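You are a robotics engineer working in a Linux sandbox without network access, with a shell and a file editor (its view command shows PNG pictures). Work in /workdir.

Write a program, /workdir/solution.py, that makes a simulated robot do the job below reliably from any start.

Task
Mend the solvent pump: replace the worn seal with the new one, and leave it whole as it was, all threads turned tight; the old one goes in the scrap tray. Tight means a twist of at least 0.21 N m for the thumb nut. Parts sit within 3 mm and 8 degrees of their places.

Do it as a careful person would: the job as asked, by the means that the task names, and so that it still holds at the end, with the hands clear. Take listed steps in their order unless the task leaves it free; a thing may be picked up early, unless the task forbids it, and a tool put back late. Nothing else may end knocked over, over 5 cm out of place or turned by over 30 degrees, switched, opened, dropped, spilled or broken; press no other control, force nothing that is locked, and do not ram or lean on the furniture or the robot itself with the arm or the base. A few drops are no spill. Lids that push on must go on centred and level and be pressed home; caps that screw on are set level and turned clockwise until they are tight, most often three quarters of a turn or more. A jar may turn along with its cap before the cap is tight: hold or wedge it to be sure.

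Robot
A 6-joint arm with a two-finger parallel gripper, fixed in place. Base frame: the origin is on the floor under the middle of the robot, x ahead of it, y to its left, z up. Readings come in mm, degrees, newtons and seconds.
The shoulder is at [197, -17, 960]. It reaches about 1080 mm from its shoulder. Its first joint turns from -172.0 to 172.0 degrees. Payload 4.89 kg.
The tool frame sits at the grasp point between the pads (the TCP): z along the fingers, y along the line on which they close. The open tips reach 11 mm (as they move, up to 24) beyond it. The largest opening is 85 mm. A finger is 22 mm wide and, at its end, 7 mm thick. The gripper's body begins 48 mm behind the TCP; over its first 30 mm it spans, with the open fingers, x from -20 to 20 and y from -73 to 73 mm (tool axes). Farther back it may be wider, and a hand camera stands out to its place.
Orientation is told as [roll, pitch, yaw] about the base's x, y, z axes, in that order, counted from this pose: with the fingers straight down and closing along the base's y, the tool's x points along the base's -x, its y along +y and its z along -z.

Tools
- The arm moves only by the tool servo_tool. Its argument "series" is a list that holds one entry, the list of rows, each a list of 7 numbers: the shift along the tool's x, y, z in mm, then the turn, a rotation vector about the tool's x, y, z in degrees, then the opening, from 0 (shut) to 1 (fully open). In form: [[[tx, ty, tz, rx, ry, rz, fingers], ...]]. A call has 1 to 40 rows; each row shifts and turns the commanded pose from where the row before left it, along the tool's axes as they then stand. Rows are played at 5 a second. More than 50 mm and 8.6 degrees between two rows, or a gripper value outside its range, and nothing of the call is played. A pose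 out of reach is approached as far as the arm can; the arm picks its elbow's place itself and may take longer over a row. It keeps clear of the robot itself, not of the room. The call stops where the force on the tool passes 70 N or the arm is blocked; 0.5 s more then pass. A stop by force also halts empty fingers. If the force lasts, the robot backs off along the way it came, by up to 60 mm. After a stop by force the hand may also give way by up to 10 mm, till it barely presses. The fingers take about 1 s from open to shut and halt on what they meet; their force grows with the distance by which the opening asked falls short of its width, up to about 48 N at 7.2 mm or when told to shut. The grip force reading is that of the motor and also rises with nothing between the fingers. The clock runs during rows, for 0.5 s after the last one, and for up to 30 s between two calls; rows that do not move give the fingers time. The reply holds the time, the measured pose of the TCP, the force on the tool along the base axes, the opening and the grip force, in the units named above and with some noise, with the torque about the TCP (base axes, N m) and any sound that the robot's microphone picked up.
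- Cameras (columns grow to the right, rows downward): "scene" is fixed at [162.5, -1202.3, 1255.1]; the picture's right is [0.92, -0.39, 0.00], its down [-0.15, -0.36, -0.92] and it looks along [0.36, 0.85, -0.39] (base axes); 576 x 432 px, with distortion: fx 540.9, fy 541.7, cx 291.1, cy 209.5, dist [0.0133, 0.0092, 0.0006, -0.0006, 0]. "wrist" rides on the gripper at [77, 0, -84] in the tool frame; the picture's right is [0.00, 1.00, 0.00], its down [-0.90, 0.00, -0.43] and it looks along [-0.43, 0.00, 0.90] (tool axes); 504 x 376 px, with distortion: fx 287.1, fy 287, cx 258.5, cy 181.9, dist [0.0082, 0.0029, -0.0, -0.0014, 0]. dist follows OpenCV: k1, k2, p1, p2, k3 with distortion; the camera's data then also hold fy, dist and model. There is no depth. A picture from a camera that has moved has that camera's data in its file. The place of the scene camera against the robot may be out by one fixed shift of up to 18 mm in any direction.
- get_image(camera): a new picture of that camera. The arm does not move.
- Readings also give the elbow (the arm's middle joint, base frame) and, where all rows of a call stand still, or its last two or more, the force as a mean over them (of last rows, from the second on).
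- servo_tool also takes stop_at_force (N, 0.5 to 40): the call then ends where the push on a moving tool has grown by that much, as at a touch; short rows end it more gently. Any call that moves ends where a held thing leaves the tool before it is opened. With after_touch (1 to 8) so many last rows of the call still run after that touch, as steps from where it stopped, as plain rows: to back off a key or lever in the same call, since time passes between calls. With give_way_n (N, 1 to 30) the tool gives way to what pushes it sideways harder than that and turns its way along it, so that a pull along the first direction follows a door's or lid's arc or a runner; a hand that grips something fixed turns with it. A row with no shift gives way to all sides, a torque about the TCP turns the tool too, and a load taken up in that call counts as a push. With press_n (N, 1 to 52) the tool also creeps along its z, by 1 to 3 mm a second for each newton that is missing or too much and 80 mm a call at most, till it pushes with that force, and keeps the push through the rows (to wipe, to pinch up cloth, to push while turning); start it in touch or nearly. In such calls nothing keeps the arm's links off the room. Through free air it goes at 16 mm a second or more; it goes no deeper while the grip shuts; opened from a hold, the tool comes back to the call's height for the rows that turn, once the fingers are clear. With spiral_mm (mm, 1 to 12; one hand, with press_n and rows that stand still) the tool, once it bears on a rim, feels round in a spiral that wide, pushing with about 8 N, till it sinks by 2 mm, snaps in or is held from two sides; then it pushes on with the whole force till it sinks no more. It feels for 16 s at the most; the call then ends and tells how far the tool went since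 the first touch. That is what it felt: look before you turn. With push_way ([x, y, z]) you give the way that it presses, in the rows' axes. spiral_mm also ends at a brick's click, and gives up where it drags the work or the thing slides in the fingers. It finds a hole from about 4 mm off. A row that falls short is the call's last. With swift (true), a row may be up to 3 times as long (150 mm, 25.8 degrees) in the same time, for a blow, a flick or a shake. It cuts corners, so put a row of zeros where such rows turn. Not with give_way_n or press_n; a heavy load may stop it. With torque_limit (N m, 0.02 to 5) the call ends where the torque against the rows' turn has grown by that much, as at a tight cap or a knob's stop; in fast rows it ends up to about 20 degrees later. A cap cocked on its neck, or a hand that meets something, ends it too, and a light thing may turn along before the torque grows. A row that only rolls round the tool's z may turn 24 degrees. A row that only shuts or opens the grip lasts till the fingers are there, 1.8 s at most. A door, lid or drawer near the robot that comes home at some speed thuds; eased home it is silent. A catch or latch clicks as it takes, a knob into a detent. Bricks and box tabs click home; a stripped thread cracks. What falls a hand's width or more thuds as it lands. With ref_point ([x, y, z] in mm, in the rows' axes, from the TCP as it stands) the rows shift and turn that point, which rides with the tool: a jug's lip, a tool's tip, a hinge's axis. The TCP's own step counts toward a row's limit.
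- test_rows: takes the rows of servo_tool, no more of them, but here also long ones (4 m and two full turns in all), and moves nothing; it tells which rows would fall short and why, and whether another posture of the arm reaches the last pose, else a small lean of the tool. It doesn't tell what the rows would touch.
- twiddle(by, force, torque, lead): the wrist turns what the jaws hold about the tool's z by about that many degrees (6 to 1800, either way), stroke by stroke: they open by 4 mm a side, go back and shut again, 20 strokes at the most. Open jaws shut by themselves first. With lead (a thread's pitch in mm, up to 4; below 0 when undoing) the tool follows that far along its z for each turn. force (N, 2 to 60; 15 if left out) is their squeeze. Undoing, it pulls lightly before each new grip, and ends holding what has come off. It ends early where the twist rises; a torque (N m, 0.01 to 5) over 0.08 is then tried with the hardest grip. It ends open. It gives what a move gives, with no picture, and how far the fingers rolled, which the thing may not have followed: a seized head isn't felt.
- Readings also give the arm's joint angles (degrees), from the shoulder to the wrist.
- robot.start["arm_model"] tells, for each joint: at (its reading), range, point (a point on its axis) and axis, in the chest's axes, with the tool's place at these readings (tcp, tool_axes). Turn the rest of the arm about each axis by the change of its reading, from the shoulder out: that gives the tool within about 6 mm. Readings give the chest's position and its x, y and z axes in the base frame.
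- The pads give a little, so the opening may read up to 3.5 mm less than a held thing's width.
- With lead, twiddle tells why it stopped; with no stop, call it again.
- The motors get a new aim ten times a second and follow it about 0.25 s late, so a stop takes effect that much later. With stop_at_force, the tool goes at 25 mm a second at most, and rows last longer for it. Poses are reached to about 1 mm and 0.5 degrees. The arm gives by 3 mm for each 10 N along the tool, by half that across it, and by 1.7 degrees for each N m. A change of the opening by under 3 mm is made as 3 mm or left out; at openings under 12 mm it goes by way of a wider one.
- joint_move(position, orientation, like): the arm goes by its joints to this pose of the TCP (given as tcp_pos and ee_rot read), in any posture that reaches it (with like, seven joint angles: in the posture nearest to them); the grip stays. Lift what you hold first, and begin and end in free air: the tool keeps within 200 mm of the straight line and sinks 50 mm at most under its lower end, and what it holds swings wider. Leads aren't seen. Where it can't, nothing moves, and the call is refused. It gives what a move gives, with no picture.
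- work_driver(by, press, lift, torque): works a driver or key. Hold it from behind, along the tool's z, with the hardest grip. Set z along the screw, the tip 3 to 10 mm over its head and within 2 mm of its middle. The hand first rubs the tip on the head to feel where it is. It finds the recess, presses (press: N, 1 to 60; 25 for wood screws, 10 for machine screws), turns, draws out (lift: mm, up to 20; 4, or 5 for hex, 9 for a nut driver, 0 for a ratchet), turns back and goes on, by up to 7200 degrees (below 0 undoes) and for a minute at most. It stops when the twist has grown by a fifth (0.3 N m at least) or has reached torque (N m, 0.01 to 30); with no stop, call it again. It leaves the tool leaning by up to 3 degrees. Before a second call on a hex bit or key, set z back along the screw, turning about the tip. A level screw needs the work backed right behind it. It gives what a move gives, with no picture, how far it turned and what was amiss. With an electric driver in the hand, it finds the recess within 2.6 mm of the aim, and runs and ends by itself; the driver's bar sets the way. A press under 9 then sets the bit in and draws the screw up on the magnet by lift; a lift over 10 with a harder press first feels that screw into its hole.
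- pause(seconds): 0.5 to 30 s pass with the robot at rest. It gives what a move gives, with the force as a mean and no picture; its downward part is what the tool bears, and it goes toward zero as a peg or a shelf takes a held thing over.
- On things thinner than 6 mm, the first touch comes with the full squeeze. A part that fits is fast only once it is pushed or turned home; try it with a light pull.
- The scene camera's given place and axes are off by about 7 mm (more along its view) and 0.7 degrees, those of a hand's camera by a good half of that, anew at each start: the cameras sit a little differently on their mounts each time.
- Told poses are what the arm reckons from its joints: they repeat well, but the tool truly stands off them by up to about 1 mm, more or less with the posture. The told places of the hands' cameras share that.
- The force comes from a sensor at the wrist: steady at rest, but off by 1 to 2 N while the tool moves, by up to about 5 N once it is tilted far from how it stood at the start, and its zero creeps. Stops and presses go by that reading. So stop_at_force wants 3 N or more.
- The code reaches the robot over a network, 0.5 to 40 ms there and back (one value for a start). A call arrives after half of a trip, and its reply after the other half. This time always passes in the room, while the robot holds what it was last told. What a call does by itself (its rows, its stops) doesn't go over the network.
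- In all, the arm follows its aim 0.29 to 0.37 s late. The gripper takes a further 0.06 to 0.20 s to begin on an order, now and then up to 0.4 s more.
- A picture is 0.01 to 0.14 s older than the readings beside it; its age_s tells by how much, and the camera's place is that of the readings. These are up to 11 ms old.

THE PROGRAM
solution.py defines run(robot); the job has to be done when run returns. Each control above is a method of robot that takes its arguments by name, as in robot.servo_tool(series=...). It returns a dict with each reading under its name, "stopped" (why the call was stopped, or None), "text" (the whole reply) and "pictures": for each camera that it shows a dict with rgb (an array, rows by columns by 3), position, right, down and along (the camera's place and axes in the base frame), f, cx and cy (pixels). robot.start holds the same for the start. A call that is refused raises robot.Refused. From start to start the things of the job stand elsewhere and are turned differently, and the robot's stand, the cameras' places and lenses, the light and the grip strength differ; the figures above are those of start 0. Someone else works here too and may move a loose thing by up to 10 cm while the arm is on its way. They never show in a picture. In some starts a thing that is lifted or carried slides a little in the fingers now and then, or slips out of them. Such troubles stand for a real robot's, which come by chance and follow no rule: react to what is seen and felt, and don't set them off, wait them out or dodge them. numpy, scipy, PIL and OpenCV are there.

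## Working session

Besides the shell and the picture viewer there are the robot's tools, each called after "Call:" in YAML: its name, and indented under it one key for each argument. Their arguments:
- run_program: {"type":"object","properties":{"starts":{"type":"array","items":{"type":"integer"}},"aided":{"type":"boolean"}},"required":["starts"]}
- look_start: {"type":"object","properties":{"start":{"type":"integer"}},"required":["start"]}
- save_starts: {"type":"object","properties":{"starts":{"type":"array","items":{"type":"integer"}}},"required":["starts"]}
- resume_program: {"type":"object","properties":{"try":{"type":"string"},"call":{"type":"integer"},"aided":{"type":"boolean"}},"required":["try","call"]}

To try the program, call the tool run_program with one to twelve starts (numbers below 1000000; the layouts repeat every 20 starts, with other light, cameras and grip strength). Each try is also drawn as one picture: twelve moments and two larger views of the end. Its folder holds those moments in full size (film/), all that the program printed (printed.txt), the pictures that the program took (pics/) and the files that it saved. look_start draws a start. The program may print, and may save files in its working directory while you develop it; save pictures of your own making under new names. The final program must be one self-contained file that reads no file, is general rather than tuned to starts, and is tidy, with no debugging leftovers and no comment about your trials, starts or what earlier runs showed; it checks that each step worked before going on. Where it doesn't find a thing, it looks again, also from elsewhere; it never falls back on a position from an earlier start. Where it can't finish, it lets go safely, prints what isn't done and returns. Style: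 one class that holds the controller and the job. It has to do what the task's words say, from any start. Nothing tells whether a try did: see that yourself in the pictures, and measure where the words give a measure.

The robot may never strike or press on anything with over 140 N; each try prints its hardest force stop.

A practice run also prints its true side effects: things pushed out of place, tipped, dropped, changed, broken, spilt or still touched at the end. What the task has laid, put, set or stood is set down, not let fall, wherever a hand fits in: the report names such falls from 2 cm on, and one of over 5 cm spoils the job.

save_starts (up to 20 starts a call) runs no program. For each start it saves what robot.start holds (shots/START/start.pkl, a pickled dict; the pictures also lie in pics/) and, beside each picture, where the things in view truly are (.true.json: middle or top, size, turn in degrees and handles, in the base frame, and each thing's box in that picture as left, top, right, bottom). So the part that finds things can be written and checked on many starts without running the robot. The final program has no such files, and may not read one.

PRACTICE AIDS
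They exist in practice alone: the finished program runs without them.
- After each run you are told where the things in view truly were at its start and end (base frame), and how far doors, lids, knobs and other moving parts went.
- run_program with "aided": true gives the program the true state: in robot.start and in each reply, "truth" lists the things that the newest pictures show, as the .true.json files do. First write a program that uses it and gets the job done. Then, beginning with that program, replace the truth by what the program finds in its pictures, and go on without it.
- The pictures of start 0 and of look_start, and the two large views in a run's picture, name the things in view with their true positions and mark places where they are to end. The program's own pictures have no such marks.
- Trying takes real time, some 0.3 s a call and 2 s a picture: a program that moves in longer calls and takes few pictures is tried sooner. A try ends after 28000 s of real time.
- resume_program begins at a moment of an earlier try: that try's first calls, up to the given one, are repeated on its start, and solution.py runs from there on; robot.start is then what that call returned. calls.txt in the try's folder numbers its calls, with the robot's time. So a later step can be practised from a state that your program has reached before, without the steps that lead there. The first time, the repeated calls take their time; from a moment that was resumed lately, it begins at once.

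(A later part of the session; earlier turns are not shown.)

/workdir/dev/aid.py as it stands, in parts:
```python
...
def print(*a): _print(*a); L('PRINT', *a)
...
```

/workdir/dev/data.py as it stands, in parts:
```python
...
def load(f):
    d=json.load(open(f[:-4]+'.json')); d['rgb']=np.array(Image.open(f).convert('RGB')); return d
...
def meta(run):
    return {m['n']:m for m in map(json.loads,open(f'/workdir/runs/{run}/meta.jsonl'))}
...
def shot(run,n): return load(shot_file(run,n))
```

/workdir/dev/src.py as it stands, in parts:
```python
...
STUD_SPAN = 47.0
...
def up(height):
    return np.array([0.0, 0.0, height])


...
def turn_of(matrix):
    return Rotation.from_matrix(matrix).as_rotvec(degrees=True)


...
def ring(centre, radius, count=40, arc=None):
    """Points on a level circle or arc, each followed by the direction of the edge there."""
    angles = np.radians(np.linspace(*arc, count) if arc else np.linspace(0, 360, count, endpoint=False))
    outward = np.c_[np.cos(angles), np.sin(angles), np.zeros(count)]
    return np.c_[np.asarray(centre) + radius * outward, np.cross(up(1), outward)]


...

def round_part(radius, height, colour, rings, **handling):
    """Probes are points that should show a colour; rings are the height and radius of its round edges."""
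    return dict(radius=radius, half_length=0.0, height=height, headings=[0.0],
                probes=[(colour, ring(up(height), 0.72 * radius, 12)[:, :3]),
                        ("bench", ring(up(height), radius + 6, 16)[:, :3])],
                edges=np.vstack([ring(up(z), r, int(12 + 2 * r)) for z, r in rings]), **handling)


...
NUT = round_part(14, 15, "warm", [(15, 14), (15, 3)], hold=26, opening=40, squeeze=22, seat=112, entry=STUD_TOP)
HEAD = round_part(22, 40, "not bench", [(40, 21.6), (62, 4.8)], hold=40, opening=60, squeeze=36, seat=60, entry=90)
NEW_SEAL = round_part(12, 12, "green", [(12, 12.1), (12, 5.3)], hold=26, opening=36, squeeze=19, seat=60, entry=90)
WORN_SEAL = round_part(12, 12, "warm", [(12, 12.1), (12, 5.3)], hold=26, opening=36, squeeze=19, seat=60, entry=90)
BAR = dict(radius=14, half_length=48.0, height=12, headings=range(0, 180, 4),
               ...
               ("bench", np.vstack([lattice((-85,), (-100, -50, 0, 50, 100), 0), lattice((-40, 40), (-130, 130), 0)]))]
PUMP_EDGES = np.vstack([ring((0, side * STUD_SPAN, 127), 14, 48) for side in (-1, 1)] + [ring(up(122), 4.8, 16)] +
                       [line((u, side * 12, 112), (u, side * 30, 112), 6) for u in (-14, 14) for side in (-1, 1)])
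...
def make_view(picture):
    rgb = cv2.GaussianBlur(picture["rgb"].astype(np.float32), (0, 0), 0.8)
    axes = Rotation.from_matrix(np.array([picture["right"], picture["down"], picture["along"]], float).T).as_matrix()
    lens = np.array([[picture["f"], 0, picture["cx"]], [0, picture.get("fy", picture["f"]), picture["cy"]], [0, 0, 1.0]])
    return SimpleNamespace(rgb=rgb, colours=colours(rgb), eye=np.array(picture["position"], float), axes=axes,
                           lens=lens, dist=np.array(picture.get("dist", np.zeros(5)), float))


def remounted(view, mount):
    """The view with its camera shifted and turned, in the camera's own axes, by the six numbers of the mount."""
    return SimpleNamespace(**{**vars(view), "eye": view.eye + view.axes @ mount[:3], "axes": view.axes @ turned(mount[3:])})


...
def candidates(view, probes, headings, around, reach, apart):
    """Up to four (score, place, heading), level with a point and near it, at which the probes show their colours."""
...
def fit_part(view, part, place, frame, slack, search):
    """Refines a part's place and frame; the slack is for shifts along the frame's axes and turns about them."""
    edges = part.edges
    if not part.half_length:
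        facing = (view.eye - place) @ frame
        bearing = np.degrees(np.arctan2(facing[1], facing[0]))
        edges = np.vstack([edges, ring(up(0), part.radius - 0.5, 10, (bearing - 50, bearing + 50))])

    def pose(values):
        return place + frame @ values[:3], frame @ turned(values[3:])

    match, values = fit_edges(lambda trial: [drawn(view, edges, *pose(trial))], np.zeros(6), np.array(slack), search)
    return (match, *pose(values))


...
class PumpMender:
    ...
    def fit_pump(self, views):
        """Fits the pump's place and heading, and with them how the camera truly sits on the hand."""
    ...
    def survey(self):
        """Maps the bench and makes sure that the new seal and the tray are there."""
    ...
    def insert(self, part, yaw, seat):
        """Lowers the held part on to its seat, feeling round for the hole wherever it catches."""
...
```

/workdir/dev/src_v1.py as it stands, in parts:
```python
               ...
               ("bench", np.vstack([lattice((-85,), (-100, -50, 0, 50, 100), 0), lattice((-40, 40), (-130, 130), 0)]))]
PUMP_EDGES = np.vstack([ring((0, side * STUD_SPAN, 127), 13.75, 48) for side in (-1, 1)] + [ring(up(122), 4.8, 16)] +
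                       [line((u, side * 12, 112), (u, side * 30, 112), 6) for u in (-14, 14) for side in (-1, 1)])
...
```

View /tmp/a.png

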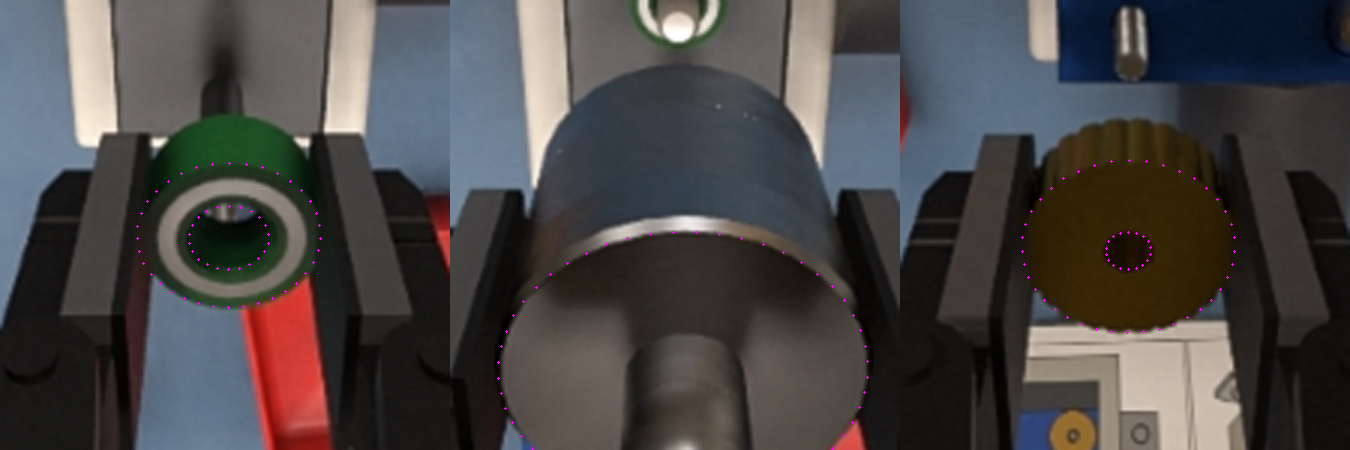

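```bash
cd /workdir && cat > /tmp/t10.py <<'EOF'
import sys,time,pickle; sys.path.insert(0,'/workdir/dev')
from src import *; from data import *
class R: pass
K={'thumb nut':NUT,'pump head':HEAD,'new seal':NEW_SEAL}
S=[]
for i in (1,6,7,8,10,11):
    run=f'011_start{i}'; Ms=meta(run); r=R(); r.start=pickle.load(open(f'/workdir/shots/{i}/start.pkl','rb')); m=PumpMender(r)
    ns=[n for n in Ms if Ms[n]['cam']=='wrist'][:4]; last=list(Ms.values())[-1]
    m.origin=np.r_[last['origin'][:2],740]; m.heading=last['heading']
    m.fit_pump([make_view(shot(run,n)) for n in ns])
    for n,M in Ms.items():
        if not M['step'].startswith('put_on') or not M['held']: continue
        name=[k for k in K if k in M['step']]
        if not name: continue
        name=name[0]; part=SimpleNamespace(**K[name])
        T=[t for t in M['truth'] if t['name']==name]
        if not T: continue
        t=min(T,key=lambda t:np.linalg.norm(np.array(t['centre'])-M['tcp']))
        true=np.array(t['centre'])-[0,0,{'pump head':31}.get(name,part.height/2)]
        S.append((name,remounted(make_view(shot(run,n)),m.mount),M,true))
np.set_printoptions(suppress=True,linewidth=150)
def test(name,rings,arc):
    E=[]
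    for nm,v,M,true in S:
        if nm!=name: continue
        F=Rotation.from_euler('xyz',M['rot'],degrees=True).as_matrix(); part=SimpleNamespace(**K[name]); part.half_length=1
        part.edges=np.vstack([ring(up(z),r,int(12+2*r)) for z,r in rings]+[ring(up(arc[0]),arc[1],10,(130,230))])
        q,p,f=fit_part(v,part,np.array(M['tcp'])-F@up(part.hold),F,(8,.3,4,.1,6,.1),12)
        E.append(np.r_[q,(p-true)@F,turn_of(F.T@f)[1]])
    print(name,rings,arc,np.mean(E,0).round(2),np.std(E,0).round(2))
for r in (13.7,14,14.2):
    for z in (2,3,4): test('thumb nut',[(15,r),(15,3)],(z,r))
for r in (21.2,21.4,21.6):
    for z,rb in ((0,21.6),(0.7,22),(1,22),(0,22)): test('pump head',[(40,r),(62,4.8)],(z,rb))
for r in (11.9,12,12.1):
    test('new seal',[(12,r),(12,5.3)],(0,11.8)); test('new seal',[(12,r),(12,5.3),(12.2,9.9),(12.2,7.3)],(0,11.9))
EOF
python /tmp/t10.py
```

```text
thumb nut [(15, 13.7), (15, 3)] (2, 13.7) [ 0.73  3.06  0.11 -1.79 -3.01] [0.05 1.51 0.36 1.18 1.21]
thumb nut [(15, 13.7), (15, 3)] (3, 13.7) [ 0.79  2.95  0.09 -1.68 -2.92] [0.05 0.71 0.35 0.46 0.42]
thumb nut [(15, 13.7), (15, 3)] (4, 13.7) [ 0.84  1.95  0.09 -0.8  -2.02] [0.06 0.37 0.34 0.23 0.19]
thumb nut [(15, 14), (15, 3)] (2, 14) [ 0.68  3.15  0.1  -2.33 -1.79] [0.06 1.04 0.34 0.81 0.92]
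thumb nut [(15, 14), (15, 3)] (3, 14) [ 0.78  3.91  0.1  -3.   -2.46] [0.05 0.61 0.35 0.44 0.42]
thumb nut [(15, 14), (15, 3)] (4, 14) [ 0.84  2.98  0.11 -2.19 -1.56] [0.05 0.36 0.34 0.32 0.25]
thumb nut [(15, 14.2), (15, 3)] (2, 14.2) [ 0.67  3.01  0.13 -2.52 -0.69] [0.07 0.54 0.35 0.41 0.35]
thumb nut [(15, 14.2), (15, 3)] (3, 14.2) [ 0.76  4.58  0.11 -3.92 -2.04] [0.04 0.62 0.37 0.51 0.43]
thumb nut [(15, 14.2), (15, 3)] (4, 14.2) [ 0.81  3.69  0.11 -3.14 -1.22] [0.06 0.37 0.35 0.33 0.24]
pump head [(40, 21.2), (62, 4.8)] (0, 21.6) [ 0.88 -0.09  0.04 -0.02  0.78] [0.04 0.61 0.32 0.29 0.18]
pump head [(40, 21.2), (62, 4.8)] (0.7, 22) [ 0.89  0.09  0.04 -0.08  0.64] [0.04 0.59 0.33 0.3  0.18]
pump head [(40, 21.2), (62, 4.8)] (1, 22) [ 0.88 -0.01  0.04 -0.05  0.72] [0.03 0.59 0.32 0.29 0.18]
pump head [(40, 21.2), (62, 4.8)] (0, 22) [ 0.89  0.33  0.05 -0.15  0.47] [0.03 0.6  0.33 0.29 0.18]
pump head [(40, 21.4), (62, 4.8)] (0, 21.6) [ 0.87  0.12  0.03 -0.49  1.13] [0.05 0.61 0.32 0.3  0.19]
pump head [(40, 21.4), (62, 4.8)] (0.7, 22) [ 0.88  0.28  0.03 -0.54  1.01] [0.05 0.6  0.32 0.3  0.19]
pump head [(40, 21.4), (62, 4.8)] (1, 22) [ 0.88  0.2   0.03 -0.52  1.07] [0.05 0.6  0.32 0.3  0.19]
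pump head [(40, 21.4), (62, 4.8)] (0, 22) [ 0.89  0.49  0.04 -0.6   0.84] [0.04 0.6  0.33 0.29 0.19]
pump head [(40, 21.6), (62, 4.8)] (0, 21.6) [ 0.84  0.34 -0.01 -0.94  1.45] [0.05 0.69 0.29 0.39 0.19]
pump head [(40, 21.6), (62, 4.8)] (0.7, 22) [ 0.85  0.47  0.01 -1.    1.36] [0.06 0.64 0.31 0.36 0.16]
pump head [(40, 21.6), (62, 4.8)] (1, 22) [ 0.84  0.42 -0.   -0.97  1.4 ] [0.05 0.66 0.31 0.38 0.17]
pump head [(40, 21.6), (62, 4.8)] (0, 22) [ 0.85  0.67  0.02 -1.06  1.22] [0.06 0.61 0.32 0.34 0.17]
new seal [(12, 11.9), (12, 5.3)] (0, 11.8) [ 0.66 -0.1   0.    0.12 -0.42] [0.09 0.68 0.44 0.36 0.2 ]
new seal [(12, 11.9), (12, 5.3), (12.2, 9.9), (12.2, 7.3)] (0, 11.9) [ 0.83 -0.01  0.17  0.12 -0.27] [0.02 0.63 0.55 0.3  0.2 ]
new seal [(12, 12), (12, 5.3)] (0, 11.8) [ 0.66 -0.03  0.01 -0.11  0.09] [0.09 0.71 0.44 0.41 0.26]
new seal [(12, 12), (12, 5.3), (12.2, 9.9), (12.2, 7.3)] (0, 11.9) [ 0.83  0.02  0.16  0.02 -0.03] [0.02 0.66 0.54 0.31 0.25]
new seal [(12, 12.1), (12, 5.3)] (0, 11.8) [ 0.66 -0.01  0.   -0.2   0.51] [0.07 0.66 0.44 0.39 0.28]
new seal [(12, 12.1), (12, 5.3), (12.2, 9.9), (12.2, 7.3)] (0, 11.9) [ 0.82  0.12  0.15 -0.17  0.18] [0.03 0.68 0.54 0.34 0.27]
```

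```bash
cd /workdir && sed -i '/^for r in (13.7,14,14.2)/,$d' /tmp/t10.py && cat >> /tmp/t10.py <<'EOF'
for r in (13.7,13.85,14):
    for z in (4.5,5,5.5,6): test('thumb nut',[(15,r),(15,3)],(z,r))
for rr in (9.8,10):
  for ri in (7,7.3,7.6): test('new seal',[(12,12),(12,5.3),(12,rr),(12,ri)],(0,11.9))
EOF
python /tmp/t10.py
```

```text
thumb nut [(15, 13.7), (15, 3)] (4.5, 13.7) [ 0.85  1.31  0.09 -0.22 -1.5 ] [0.05 0.42 0.33 0.28 0.18]
thumb nut [(15, 13.7), (15, 3)] (5, 13.7) [ 0.84  0.71  0.1   0.33 -1.02] [0.06 0.49 0.32 0.32 0.24]
thumb nut [(15, 13.7), (15, 3)] (5.5, 13.7) [ 0.81  0.26  0.1   0.74 -0.67] [0.07 0.62 0.33 0.4  0.37]
thumb nut [(15, 13.7), (15, 3)] (6, 13.7) [ 0.77  0.31  0.1   0.7  -0.72] [0.08 0.92 0.33 0.66 0.57]
thumb nut [(15, 13.85), (15, 3)] (4.5, 13.85) [ 0.84  1.82  0.1  -0.91 -1.24] [0.06 0.39 0.33 0.29 0.19]
thumb nut [(15, 13.85), (15, 3)] (5, 13.85) [ 0.84  1.24  0.1  -0.39 -0.77] [0.06 0.44 0.33 0.32 0.22]
thumb nut [(15, 13.85), (15, 3)] (5.5, 13.85) [ 0.81  0.79  0.11  0.02 -0.44] [0.07 0.52 0.33 0.4  0.29]
thumb nut [(15, 13.85), (15, 3)] (6, 13.85) [ 0.77  0.7   0.11  0.12 -0.39] [0.07 0.79 0.34 0.61 0.48]
thumb nut [(15, 14), (15, 3)] (4.5, 14) [ 0.83  2.38  0.1  -1.65 -1.04] [0.07 0.39 0.34 0.31 0.22]
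thumb nut [(15, 14), (15, 3)] (5, 14) [ 0.83  1.73  0.1  -1.06 -0.55] [0.06 0.44 0.33 0.34 0.22]
thumb nut [(15, 14), (15, 3)] (5.5, 14) [ 0.8   1.16  0.11 -0.52 -0.13] [0.05 0.52 0.33 0.4  0.27]
thumb nut [(15, 14), (15, 3)] (6, 14) [ 0.76  0.73  0.11 -0.12  0.2 ] [0.06 0.7  0.33 0.56 0.39]
new seal [(12, 12), (12, 5.3), (12, 9.8), (12, 7)] (0, 11.9) [ 0.78 -0.32  0.11  0.57 -0.22] [0.04 0.7  0.51 0.29 0.31]
new seal [(12, 12), (12, 5.3), (12, 9.8), (12, 7.3)] (0, 11.9) [ 0.81 -0.21  0.16  0.42  0.03] [0.03 0.69 0.54 0.32 0.27]
new seal [(12, 12), (12, 5.3), (12, 9.8), (12, 7.6)] (0, 11.9) [0.8  0.01 0.14 0.05 0.22] [0.03 0.68 0.53 0.37 0.29]
new seal [(12, 12), (12, 5.3), (12, 10), (12, 7)] (0, 11.9) [ 0.76 -0.09  0.09  0.18  0.15] [0.04 0.67 0.5  0.32 0.3 ]
new seal [(12, 12), (12, 5.3), (12, 10), (12, 7.3)] (0, 11.9) [0.81 0.03 0.15 0.03 0.36] [0.02 0.68 0.53 0.36 0.28]
new seal [(12, 12), (12, 5.3), (12, 10), (12, 7.6)] (0, 11.9) [ 0.81  0.24  0.14 -0.3   0.61] [0.03 0.67 0.53 0.42 0.3 ]
```

```bash
cd /workdir && python - <<'EOF'
s=open('dev/src.py').read()
def rep(a,b):
    global s
    assert s.count(a)==1,a
    s=s.replace(a,b)
rep('''def round_part(radius, height, colour, rings, **handling):''','''def round_part(radius, height, colour, rings, foot, **handling):''')
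rep('''half_length=0.0, height=height, headings=[0.0],''','''half_length=0.0, height=height, headings=[0.0], foot=foot,''')
rep('[(15, 14), (15, 3)]','[(15, 13.7), (15, 3)], (5.3, 13.7)')
rep('[(40, 21.6), (62, 4.8)]','[(40, 21.2), (62, 4.8)], (0.7, 22)')
rep('"green", [(12, 12.1), (12, 5.3)]','"green", [(12, 12), (12, 9.9), (12, 7.3), (12, 5.3)], (0, 11.9)')
rep('"warm", [(12, 12.1), (12, 5.3)]','"warm", [(12, 12), (12, 5.3)], (0, 11.9)')
rep("ring(up(0), part.radius - 0.5, 10,","ring(up(part.foot[0]), part.foot[1], 10,")
rep("ring((0, side * STUD_SPAN, 127), 14, 48)","ring((0, side * STUD_SPAN, 127), 13.75, 48)")
open('dev/src.py','w').write(s)
EOF
python /tmp/t8.py | grep -v radii; cat dev/src.py dev/aid.py > solution.py
```

```text
1 [ 515.  -349.2  740. ] [ 2.03 -6.66  4.06 -0.29 -0.43  0.04]
6 [ 515.4 -300.3  740. ] [-1.69  0.57  5.45 -0.23  0.05  0.02]
7 [ 615.9 -300.4  740. ] [ 2.04 -0.42 -2.17 -0.23 -0.05 -0.12]
8 [ 564.9 -350.4  740. ] [-1.61  2.53 -5.65 -0.33 -0.2  -0.05]
10 [ 564.9 -300.1  740. ] [ 2.34  4.34 -1.64 -0.13 -0.05 -0.08]
11 [ 415.6 -299.6  740. ] [-2.33 -0.21  1.3  -0.02 -0.34 -0.14]
('clamp bar', 'held') 5 min0 0.76 mean [ 0.82  0.79  0.49 -0.84 -0.13] sd [0.05 0.45 0.34 0.37 0.2 ]
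('clamp bar', 'high') 5 min0 0.97 mean [ 0.99  0.5  -0.07 -0.01  0.94] sd [0.01 0.11 0.43 0.   0.07]
('clamp bar', 'hover') 5 min0 0.71 mean [ 0.81  0.57  0.06 -0.01  0.96] sd [0.07 0.34 0.39 0.01 0.05]
('new seal', 'held') 6 min0 0.78 mean [ 0.81  0.06  0.14 -0.11  0.25] sd [0.02 0.67 0.54 0.35 0.29]
('new seal', 'high') 11 min0 0.5 mean [ 0.52 -0.35  0.55  0.    0.98] sd [0.03 0.77 0.69 0.   0.04]
('new seal', 'hover') 11 min0 0.85 mean [0.9  0.01 0.43 0.   0.99] sd [0.03 0.57 0.72 0.   0.03]
('pump head', 'held') 6 min0 0.86 mean [ 0.9   0.24  0.02 -0.46  0.67] sd [0.03 0.57 0.33 0.29 0.18]
('pump head', 'high') 7 min0 0.69 mean [0.82 0.13 0.08 0.   1.  ] sd [0.08 0.61 0.56 0.   0.  ]
('pump head', 'hover') 7 min0 0.66 mean [ 0.77  0.46 -0.   -0.    1.  ] sd [0.07 0.6  0.4  0.   0.  ]
('thumb nut', 'held') 6 min0 0.74 mean [ 0.83  0.51  0.08  0.31 -0.66] sd [0.07 0.42 0.32 0.3  0.2 ]
('thumb nut', 'high') 19 min0 0.94 mean [ 0.96  0.19 -0.01  0.    0.99] sd [0.01 0.33 0.38 0.   0.01]
('thumb nut', 'hover') 19 min0 0.9 mean [0.95 0.26 0.   0.   0.99] sd [0.03 0.43 0.22 0.   0.05]
```

```bash
cd /workdir && cat > /tmp/t11.py <<'EOF'
import sys,time,pickle; sys.path.insert(0,'/workdir/dev')
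from src import *; from data import *
class R: pass
S=[]
for i in range(20):
    sc,ws,T=survey(i)
    for k in (0,1,2):
        v=make_view(ws[k]); true=np.r_[T['new seal']['centre'][:2],740]
        c=candidates(v,NEW_SEAL['probes'],[0],true,25,15)
        if c and c[0][0]>.3: S.append((v,c[0][1]))
for rings in ([12,5.3],[12,9.9,7.3,5.3],[12,9.9,7.3],[12,9.9],[12,7.3],[9.9,7.3],[12]):
    part=SimpleNamespace(**NEW_SEAL); part.edges=np.vstack([ring(up(12),r,int(12+2*r)) for r in rings])
    q=[fit_part(v,part,p,np.eye(3),(8,8,.1,.1,.1,6),5)[0] for v,p in S]
    print(rings,len(q),np.round(np.percentile(q,[0,10,50,100]),2))
EOF
python /tmp/t11.py
```

```text
[12, 5.3] 51 [0.21 0.69 0.99 1.  ]
[12, 9.9, 7.3, 5.3] 51 [0.19 0.53 0.6  0.89]
[12, 9.9, 7.3] 51 [0.25 0.42 0.54 0.85]
[12, 9.9] 51 [0.27 0.47 0.66 1.  ]
[12, 7.3] 51 [0.22 0.56 0.69 0.92]
[9.9, 7.3] 51 [0.22 0.42 0.52 0.97]
[12] 51 [0.28 0.67 0.99 1.  ]
```

```bash
cd /workdir && sed -i 's/"green", \[(12, 12), (12, 9.9), (12, 7.3), (12, 5.3)\]/"green", [(12, 12), (12, 5.3)]/' dev/src.py && cat dev/src.py dev/aid.py > solution.py
```

```text
(no output)
```

Call:
run_program:
  starts: [2,3,9,12,13,14,15,16,17,18,19,24]
  aided: true

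```text
start 2: the program ran to its end; ended at 605 s after 260 calls; force stops 0; side effects: none; picture: runs/013_start2/film.png
truly, at the start (base frame, mm): new seal middle [447.0, -232.0, 746.0], turned -41.0 degrees; pump head middle [515.0, -450.0, 831.0], turned -90.0 degrees; clamp bar middle [515.0, -450.0, 846.0], turned -90.0 degrees; thumb nut middle [515.0, -403.0, 860.0], turned -90.0 degrees; thumb nut middle [515.0, -497.0, 860.0], turned -90.0 degrees; scrap top [738.0, -695.0, 744.0], turned -79.0 degrees
truly, at the end (base frame, mm): pump head middle [515.0, -450.0, 831.0], turned -90.0 degrees; clamp bar middle [514.0, -450.0, 846.0], turned -90.0 degrees; thumb nut middle [515.0, -403.0, 860.0], turned -72.0 degrees; thumb nut middle [515.0, -497.0, 860.0], turned -78.0 degrees; worn seal middle [733.0, -692.0, 750.0], turned -46.0 degrees; scrap top [738.0, -695.0, 744.0], turned -79.0 degrees; pump leaflet middle [759.0, -356.0, 873.0], turned -77.0 degrees; scrap tray middle [738.0, -695.0, 752.0], turned -79.0 degrees
The pump is mended.

start 3: the program ran to its end; ended at 618 s after 287 calls; force stops 0; side effects: none; picture: runs/013_start3/film.png
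truly, at the start (base frame, mm): new seal middle [204.0, 779.0, 746.0], turned 86.0 degrees; pump head middle [187.0, 682.0, 831.0], turned -45.0 degrees; clamp bar middle [187.0, 682.0, 846.0], turned -45.0 degrees; thumb nut middle [154.0, 716.0, 860.0], turned -45.0 degrees; thumb nut middle [220.0, 649.0, 860.0], turned -45.0 degrees; scrap top [374.0, 507.0, 744.0], turned -67.0 degrees; scrap tray middle [374.0, 507.0, 752.0], turned -67.0 degrees; steel tray middle [562.0, 336.0, 752.0], turned -45.0 degrees; muslin middle [673.0, 507.0, 766.0], its own corners [[651.0, 459.0, 741.0], [753.0, 429.0, 741.0], [658.0, 580.0, 772.0], [604.0, 617.0, 741.0]], 17% lying open
truly, at the end (base frame, mm): pump head middle [187.0, 682.0, 831.0], turned -50.0 degrees; clamp bar middle [188.0, 682.0, 846.0], turned -45.0 degrees; thumb nut middle [154.0, 716.0, 860.0], turned -121.0 degrees; thumb nut middle [220.0, 649.0, 860.0], turned -97.0 degrees; worn seal middle [374.0, 507.0, 750.0], turned -135.0 degrees; scrap top [374.0, 507.0, 744.0], turned -67.0 degrees; scrap tray middle [374.0, 507.0, 752.0], turned -67.0 degrees; pump leaflet middle [472.0, 903.0, 873.0], turned -64.0 degrees
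Setback: the new seal is no longer where it was.
The pump is mended.

start 9: the program ran to its end; ended at 658 s after 285 calls; force stops 0; side effects: none; picture: runs/013_start9/film.png
truly, at the start (base frame, mm): new seal middle [577.0, -284.0, 746.0], turned 5.0 degrees; pump head middle [615.0, -400.0, 831.0], turned -90.0 degrees; clamp bar middle [615.0, -400.0, 846.0], turned -90.0 degrees; thumb nut middle [615.0, -353.0, 860.0], turned -90.0 degrees; thumb nut middle [615.0, -447.0, 860.0], turned -90.0 degrees; scrap top [690.0, -600.0, 744.0], turned -123.0 degrees
truly, at the end (base frame, mm): pump head middle [615.0, -400.0, 831.0], turned -91.0 degrees; clamp bar middle [615.0, -399.0, 846.0], turned -90.0 degrees; thumb nut middle [615.0, -353.0, 860.0], turned -79.0 degrees; thumb nut middle [615.0, -447.0, 860.0], turned -74.0 degrees; worn seal middle [691.0, -600.0, 750.0], turned 0.0 degrees; scrap top [690.0, -600.0, 744.0], turned -123.0 degrees; scrap tray middle [690.0, -600.0, 752.0], turned -123.0 degrees; pump leaflet middle [941.0, -391.0, 873.0], turned -82.0 degrees
The pump is mended.

start 12: the program ran to its end; ended at 584 s after 254 calls; force stops 0; side effects: none; picture: runs/013_start12/film.png
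truly, at the start (base frame, mm): new seal middle [602.0, -287.0, 746.0], turned -74.0 degrees; pump head middle [565.0, -450.0, 831.0], turned -90.0 degrees; clamp bar middle [565.0, -450.0, 846.0], turned -90.0 degrees; thumb nut middle [565.0, -403.0, 860.0], turned -90.0 degrees; thumb nut middle [565.0, -497.0, 860.0], turned -90.0 degrees; scrap top [623.0, -594.0, 744.0], turned -121.0 degrees
truly, at the end (base frame, mm): pump head middle [565.0, -451.0, 831.0], turned -90.0 degrees; clamp bar middle [565.0, -450.0, 846.0], turned -90.0 degrees; thumb nut middle [565.0, -403.0, 860.0], turned -76.0 degrees; thumb nut middle [565.0, -497.0, 860.0], turned -75.0 degrees; worn seal middle [622.0, -594.0, 750.0], turned 0.0 degrees; scrap tray middle [623.0, -594.0, 752.0], turned -121.0 degrees; pump leaflet middle [924.0, -508.0, 873.0], turned -103.0 degrees
The pump is mended.

start 13: the program ran to its end; ended at 603 s after 269 calls; force stops 0; side effects: none; picture: runs/013_start13/film.png
truly, at the start (base frame, mm): new seal middle [780.0, -220.0, 746.0], turned 68.0 degrees; pump head middle [615.0, -350.0, 831.0], turned -90.0 degrees; clamp bar middle [615.0, -350.0, 846.0], turned -90.0 degrees; thumb nut middle [615.0, -303.0, 860.0], turned -90.0 degrees; thumb nut middle [615.0, -397.0, 860.0], turned -90.0 degrees; scrap top [649.0, -544.0, 744.0], turned -130.0 degrees; scrap tray middle [649.0, -544.0, 752.0], turned -130.0 degrees
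truly, at the end (base frame, mm): pump head middle [615.0, -350.0, 831.0], turned -90.0 degrees; clamp bar middle [615.0, -349.0, 846.0], turned -90.0 degrees; thumb nut middle [615.0, -303.0, 860.0], turned -84.0 degrees; thumb nut middle [615.0, -397.0, 860.0], turned -54.0 degrees; worn seal middle [651.0, -543.0, 750.0], turned 1.0 degrees; scrap top [649.0, -544.0, 744.0], turned -130.0 degrees; scrap tray middle [649.0, -544.0, 752.0], turned -130.0 degrees; pump leaflet middle [958.0, -432.0, 873.0], turned -75.0 degrees
The pump is mended.

start 14: the program ran to its end; ended at 620 s after 286 calls; force stops 0; side effects: none; picture: runs/013_start14/film.png
truly, at the start (base frame, mm): new seal middle [686.0, -196.0, 746.0], turned 172.0 degrees; pump head middle [565.0, -300.0, 831.0], turned -90.0 degrees; clamp bar middle [565.0, -300.0, 846.0], turned -90.0 degrees; thumb nut middle [565.0, -253.0, 860.0], turned -90.0 degrees; thumb nut middle [565.0, -347.0, 860.0], turned -90.0 degrees; scrap top [642.0, -495.0, 744.0], turned -113.0 degrees; pump leaflet middle [910.0, -320.0, 873.0], turned -104.0 degrees
truly, at the end (base frame, mm): pump head middle [565.0, -300.0, 831.0], turned -90.0 degrees; clamp bar middle [565.0, -301.0, 846.0], turned -90.0 degrees; thumb nut middle [565.0, -253.0, 860.0], turned -79.0 degrees; thumb nut middle [565.0, -347.0, 860.0], turned -76.0 degrees; worn seal middle [642.0, -495.0, 750.0], turned -1.0 degrees; scrap top [642.0, -495.0, 744.0], turned -113.0 degrees; scrap tray middle [642.0, -495.0, 752.0], turned -113.0 degrees; pump leaflet middle [910.0, -320.0, 873.0], turned -104.0 degrees
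Setback: the clamp bar is no longer where it was.
The pump is mended.

start 15: the program ran to its end; ended at 617 s after 270 calls; force stops 0; side effects: none; picture: runs/013_start15/film.png
truly, at the start (base frame, mm): new seal middle [619.0, -129.0, 746.0], turned -29.0 degrees; pump head middle [465.0, -250.0, 831.0], turned -90.0 degrees; clamp bar middle [465.0, -250.0, 846.0], turned -90.0 degrees; thumb nut middle [465.0, -203.0, 860.0], turned -90.0 degrees; thumb nut middle [465.0, -297.0, 860.0], turned -90.0 degrees; scrap top [549.0, -403.0, 744.0], turned -94.0 degrees
truly, at the end (base frame, mm): pump head middle [465.0, -250.0, 831.0], turned -90.0 degrees; clamp bar middle [465.0, -250.0, 846.0], turned -90.0 degrees; thumb nut middle [465.0, -203.0, 860.0], turned -75.0 degrees; thumb nut middle [465.0, -297.0, 860.0], turned -79.0 degrees; worn seal middle [549.0, -404.0, 750.0], turned -1.0 degrees; scrap top [549.0, -403.0, 744.0], turned -94.0 degrees; scrap tray middle [549.0, -403.0, 752.0], turned -94.0 degrees; pump leaflet middle [778.0, -265.0, 873.0], turned -95.0 degrees
The pump is mended.

start 16: the program ran to its end; ended at 602 s after 265 calls; force stops 0; side effects: none; picture: runs/013_start16/film.png
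truly, at the start (base frame, mm): new seal middle [642.0, -126.0, 746.0], turned 100.0 degrees; pump head middle [615.0, -300.0, 831.0], turned -90.0 degrees; clamp bar middle [615.0, -300.0, 846.0], turned -90.0 degrees; thumb nut middle [615.0, -253.0, 860.0], turned -90.0 degrees; thumb nut middle [615.0, -347.0, 860.0], turned -90.0 degrees; scrap top [763.0, -549.0, 744.0], turned -123.0 degrees
truly, at the end (base frame, mm): pump head middle [615.0, -300.0, 831.0], turned -90.0 degrees; clamp bar middle [615.0, -300.0, 846.0], turned -90.0 degrees; thumb nut middle [615.0, -253.0, 860.0], turned -87.0 degrees; thumb nut middle [615.0, -347.0, 860.0], turned -76.0 degrees; worn seal middle [761.0, -548.0, 750.0], turned -38.0 degrees; scrap top [763.0, -549.0, 744.0], turned -123.0 degrees; scrap tray middle [763.0, -549.0, 752.0], turned -123.0 degrees; pump leaflet middle [982.0, -415.0, 873.0], turned -90.0 degrees
The pump is mended.

start 17: the program ran to its end; ended at 641 s after 294 calls; force stops 0; side effects: none; picture: runs/013_start17/film.png
truly, at the start (base frame, mm): new seal middle [546.0, -257.0, 746.0], turned 13.0 degrees; pump head middle [465.0, -400.0, 831.0], turned -90.0 degrees; clamp bar middle [465.0, -400.0, 846.0], turned -90.0 degrees; thumb nut middle [465.0, -353.0, 860.0], turned -90.0 degrees; thumb nut middle [465.0, -447.0, 860.0], turned -90.0 degrees; scrap top [600.0, -609.0, 744.0], turned -93.0 degrees
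truly, at the end (base frame, mm): pump head middle [465.0, -399.0, 831.0], turned -90.0 degrees; clamp bar middle [465.0, -399.0, 846.0], turned -90.0 degrees; thumb nut middle [465.0, -353.0, 860.0], turned -77.0 degrees; thumb nut middle [465.0, -447.0, 860.0], turned -78.0 degrees; worn seal middle [600.0, -608.0, 750.0], turned 0.0 degrees; scrap tray middle [600.0, -609.0, 752.0], turned -93.0 degrees; pump leaflet middle [803.0, -414.0, 873.0], turned -96.0 degrees
Setback: the close views do not match the pump.
Setback: the new seal slipped out of the fingers.
The pump is mended.

start 18: the program ran to its end; ended at 669 s after 327 calls; force stops 0; side effects: none; picture: runs/013_start18/film.png
truly, at the start (base frame, mm): new seal middle [572.0, -97.0, 746.0], turned 118.0 degrees; pump head middle [615.0, -400.0, 831.0], turned -90.0 degrees; clamp bar middle [615.0, -400.0, 846.0], turned -90.0 degrees; thumb nut middle [615.0, -353.0, 860.0], turned -90.0 degrees; thumb nut middle [615.0, -447.0, 860.0], turned -90.0 degrees
truly, at the end (base frame, mm): pump head middle [616.0, -400.0, 831.0], turned -89.0 degrees; clamp bar middle [615.0, -399.0, 846.0], turned -90.0 degrees; thumb nut middle [615.0, -353.0, 860.0], turned -79.0 degrees; thumb nut middle [615.0, -447.0, 860.0], turned -78.0 degrees; worn seal middle [614.0, -600.0, 750.0], turned 0.0 degrees; scrap tray middle [614.0, -600.0, 752.0], turned -79.0 degrees; pump leaflet middle [926.0, -368.0, 873.0], turned -93.0 degrees
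Setback: the fingers did not close on the new seal.
Setback: the clamp bar slipped out of the fingers.
The pump is mended.

start 19: the program ran to its end; ended at 623 s after 281 calls; force stops 0; side effects: none; picture: runs/013_start19/film.png
truly, at the start (base frame, mm): new seal middle [762.0, -43.0, 746.0], turned 63.0 degrees; pump head middle [515.0, -350.0, 831.0], turned -90.0 degrees; clamp bar middle [515.0, -350.0, 846.0], turned -90.0 degrees; thumb nut middle [515.0, -303.0, 860.0], turned -90.0 degrees; thumb nut middle [515.0, -397.0, 860.0], turned -90.0 degrees; scrap top [582.0, -535.0, 744.0], turned -86.0 degrees
truly, at the end (base frame, mm): pump head middle [515.0, -350.0, 831.0], turned -91.0 degrees; clamp bar middle [515.0, -350.0, 846.0], turned -90.0 degrees; thumb nut middle [515.0, -303.0, 860.0], turned -75.0 degrees; thumb nut middle [515.0, -397.0, 860.0], turned -78.0 degrees; worn seal middle [581.0, -535.0, 750.0], turned 0.0 degrees; scrap top [582.0, -535.0, 744.0], turned -86.0 degrees; scrap tray middle [582.0, -535.0, 752.0], turned -86.0 degrees; pump leaflet middle [879.0, -394.0, 873.0], turned -77.0 degrees
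Setback: the fingers did not close on the clamp bar.
The pump is mended.

start 24: the program ran to its end; ended at 366 s after 165 calls; force stops 0; side effects: none; picture: runs/013_start24/film.png
truly, at the start (base frame, mm): new seal middle [688.0, -153.0, 746.0], turned 163.0 degrees; pump head middle [615.0, -250.0, 831.0], turned -90.0 degrees; clamp bar middle [615.0, -250.0, 846.0], turned -90.0 degrees; thumb nut middle [615.0, -203.0, 860.0], turned -90.0 degrees; thumb nut middle [615.0, -297.0, 860.0], turned -90.0 degrees; scrap top [617.0, -485.0, 744.0], turned -115.0 degrees
truly, at the end (base frame, mm): new seal middle [688.0, -153.0, 746.0], turned 163.0 degrees; pump head middle [775.0, -150.0, 771.0], turned 0.0 degrees; clamp bar middle [606.0, -90.0, 746.0], turned 0.0 degrees; thumb nut middle [796.0, -250.0, 747.0], turned -70.0 degrees; thumb nut middle [735.0, -341.0, 747.0], turned -139.0 degrees; worn seal middle [618.0, -485.0, 750.0], turned 0.0 degrees; scrap top [617.0, -485.0, 744.0], turned -115.0 degrees; pump leaflet middle [983.0, -377.0, 873.0], turned -89.0 degrees; scrap tray middle [617.0, -485.0, 752.0], turned -115.0 degrees
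Setback: the new seal is no longer where it was.
Setback: the new seal is no longer where it was.
Setback: the new seal is no longer where it was.
Setback: the new seal is no longer where it was.
Setback: the new seal is no longer where it was.
Setback: the new seal is no longer where it was.
Not done: put on the new seal; put on the pump head; put on the clamp bar; put on the right thumb nut; put on the left thumb nut; tighten the right thumb nut; tighten the left thumb nut.
```

```bash
cd /workdir && for s in 2 3 12 13 15; do echo "--- $s"; awk '/===== put_on right/,0' runs/013_start$s/log.txt | grep PIC | sed -E 's/(new_seal|worn_seal|scrap_tray|pump_head|clamp_bar)\[[^]]*\]y-?[0-9]+t[0-9]+ ?//g' | cut -c1-120; awk '/===== tighten right/,0' runs/013_start$s/log.txt | awk '{ if ($1=="=====") printf "\n"; for(i=1;i<=NF;i++) if($i=="Tz") printf "%s ", $(i+1)}'; echo; done
```

```text
--- 2
#173 PIC thumb_nut[555, -311, 747]y-132t0 thumb_nut[636, -541, 747]y-132t0 
#176 PIC thumb_nut[555, -311, 747]y-132t0 thumb_nut[636, -541, 747]y-132t0 
#182 PIC thumb_nut[555, -311, 747]y-132t0 thumb_nut[515, -497, 917]y-42t1 
#202 PIC thumb_nut[555, -311, 747]y-132t0 thumb_nut[515, -497, 860]y-70t0 
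#204 PIC thumb_nut[555, -311, 747]y-132t0 thumb_nut[515, -497, 860]y-70t0
#207 PIC thumb_nut[555, -311, 747]y-132t0 thumb_nut[515, -497, 860]y-70t0 
#213 PIC thumb_nut[515, -404, 917]y-42t0 thumb_nut[515, -497, 860]y-70t0 
#233 PIC thumb_nut[515, -403, 860]y-58t0 thumb_nut[515, -497, 860]y-70t0 

0.01 0.03 0.03 0.0 0.39 0.46 0.47 0.03 0.0 
0.01 0.02 0.02 0.03 0.23 0.27 0.35 0.4 0.43 0.28 0.25 0.23 0.13 0.24 0.32 0.46 0.0 0.0 

--- 3
#182 PIC thumb_nut[336, 621, 747]y-89t0 thumb_nut[335, 705, 747]y26t0 
#185 PIC thumb_nut[336, 621, 747]y-89t0 thumb_nut[335, 705, 747]y26t0 
#191 PIC thumb_nut[336, 621, 747]y-89t0 thumb_nut[221, 650, 917]y-63t0 
#211 PIC thumb_nut[336, 621, 747]y-89t0 thumb_nut[220, 649, 860]y-76t0 
#213 PIC thumb_nut[336, 621, 747]y-89t0 thumb_nut[220, 649, 860]y-76t0 
#216 PIC thumb_nut[336, 621, 747]y-89t0 thumb_nut[220, 649, 860]y-76t0 
#222 PIC thumb_nut[152, 715, 917]y-89t0 thumb_nut[220, 649, 860]y-76t0 
#242 PIC thumb_nut[154, 716, 860]y-110t0 thumb_nut[220, 649, 860]y-76t0 

0.03 0.01 0.03 0.0 0.1 0.15 0.17 0.24 0.23 0.23 0.36 0.36 0.48 0.45 0.37 0.35 0.34 0.29 0.27 0.19 0.15 -0.02 0.27 0.43 0.01 0.02 
0.01 0.02 0.02 0.05 0.19 0.23 0.04 0.12 0.17 0.24 0.36 0.34 0.32 0.46 0.44 0.33 0.43 0.03 0.01 

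--- 12
#173 PIC thumb_nut[744, -420, 747]y-43t0 thumb_nut[685, -360, 747]y-132t0 
#176 PIC thumb_nut[744, -420, 747]y-43t0 thumb_nut[685, -360, 747]y-132t0 
#182 PIC thumb_nut[744, -420, 747]y-43t0 thumb_nut[565, -497, 918]y-43t1 
#202 PIC thumb_nut[744, -420, 747]y-43t0 thumb_nut[565, -497, 860]y-71t0 
#204 PIC thumb_nut[744, -420, 747]y-43t0 thumb_nut[565, -497, 860]y-71t0 
#207 PIC thumb_nut[744, -420, 747]y-43t0 thumb_nut[565, -497, 860]y-71t0 
#213 PIC thumb_nut[566, -403, 917]y-43t1 thumb_nut[565, -497, 860]y-71t0 
#233 PIC thumb_nut[565, -403, 860]y-71t0 thumb_nut[565, -497, 860]y-71t0 

-0.01 0.02 0.02 0.02 0.39 0.42 0.46 0.01 -0.01 
0.01 0.01 0.01 -0.02 0.14 0.21 0.35 0.42 0.39 0.4 0.01 0.0 

--- 13
#175 PIC thumb_nut[724, -258, 747]y-142t0 thumb_nut[675, -210, 747]y-133t0 
#178 PIC thumb_nut[724, -258, 747]y-142t0 thumb_nut[675, -210, 747]y-133t0 
#184 PIC thumb_nut[724, -258, 747]y-142t0 thumb_nut[617, -397, 916]y-23t1 
#206 PIC thumb_nut[724, -258, 747]y-142t0 thumb_nut[615, -397, 860]y-42t0 
#208 PIC thumb_nut[724, -258, 747]y-142t0 thumb_nut[615, -397, 860]y-42t0 
#211 PIC thumb_nut[724, -258, 747]y-142t0 thumb_nut[615, -397, 860]y-42t0 
#217 PIC thumb_nut[616, -303, 917]y-52t0 thumb_nut[615, -397, 860]y-42t0 
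#237 PIC thumb_nut[615, -303, 860]y-73t0 thumb_nut[615, -397, 860]y-42t0 

0.0 0.02 0.01 0.02 0.13 0.01 0.18 0.22 0.26 0.28 0.37 0.44 0.49 0.03 0.0 
0.02 0.02 0.02 0.02 0.21 0.21 0.17 0.08 0.09 0.25 0.34 0.4 0.37 0.45 0.45 0.0 -0.01 

--- 15
#174 PIC thumb_nut[426, -100, 747]y-136t0 thumb_nut[525, -110, 747]y-133t0 
#177 PIC thumb_nut[426, -100, 747]y-136t0 thumb_nut[525, -110, 747]y-133t0 
#183 PIC thumb_nut[426, -100, 747]y-136t0 thumb_nut[464, -297, 917]y-44t1 
#203 PIC thumb_nut[426, -100, 747]y-136t0 thumb_nut[465, -297, 860]y-62t0 
#205 PIC thumb_nut[426, -100, 747]y-136t0 thumb_nut[465, -297, 860]y-62t0 
#208 PIC thumb_nut[426, -100, 747]y-136t0 thumb_nut[465, -297, 860]y-62t0 
#214 PIC thumb_nut[465, -203, 917]y-45t0 thumb_nut[465, -297, 860]y-62t0 
#236 PIC thumb_nut[465, -203, 860]y-59t0 thumb_nut[465, -297, 860]y-62t0 

-0.03 -0.01 -0.02 0.01 0.27 0.33 0.31 0.27 0.3 0.47 0.3 0.29 0.27 0.14 0.08 0.03 -0.01 0.15 0.4 -0.03 -0.05 
-0.03 -0.02 -0.02 -0.02 0.12 0.21 0.25 0.31 0.41 0.43 0.37 -0.02 -0.02 
```

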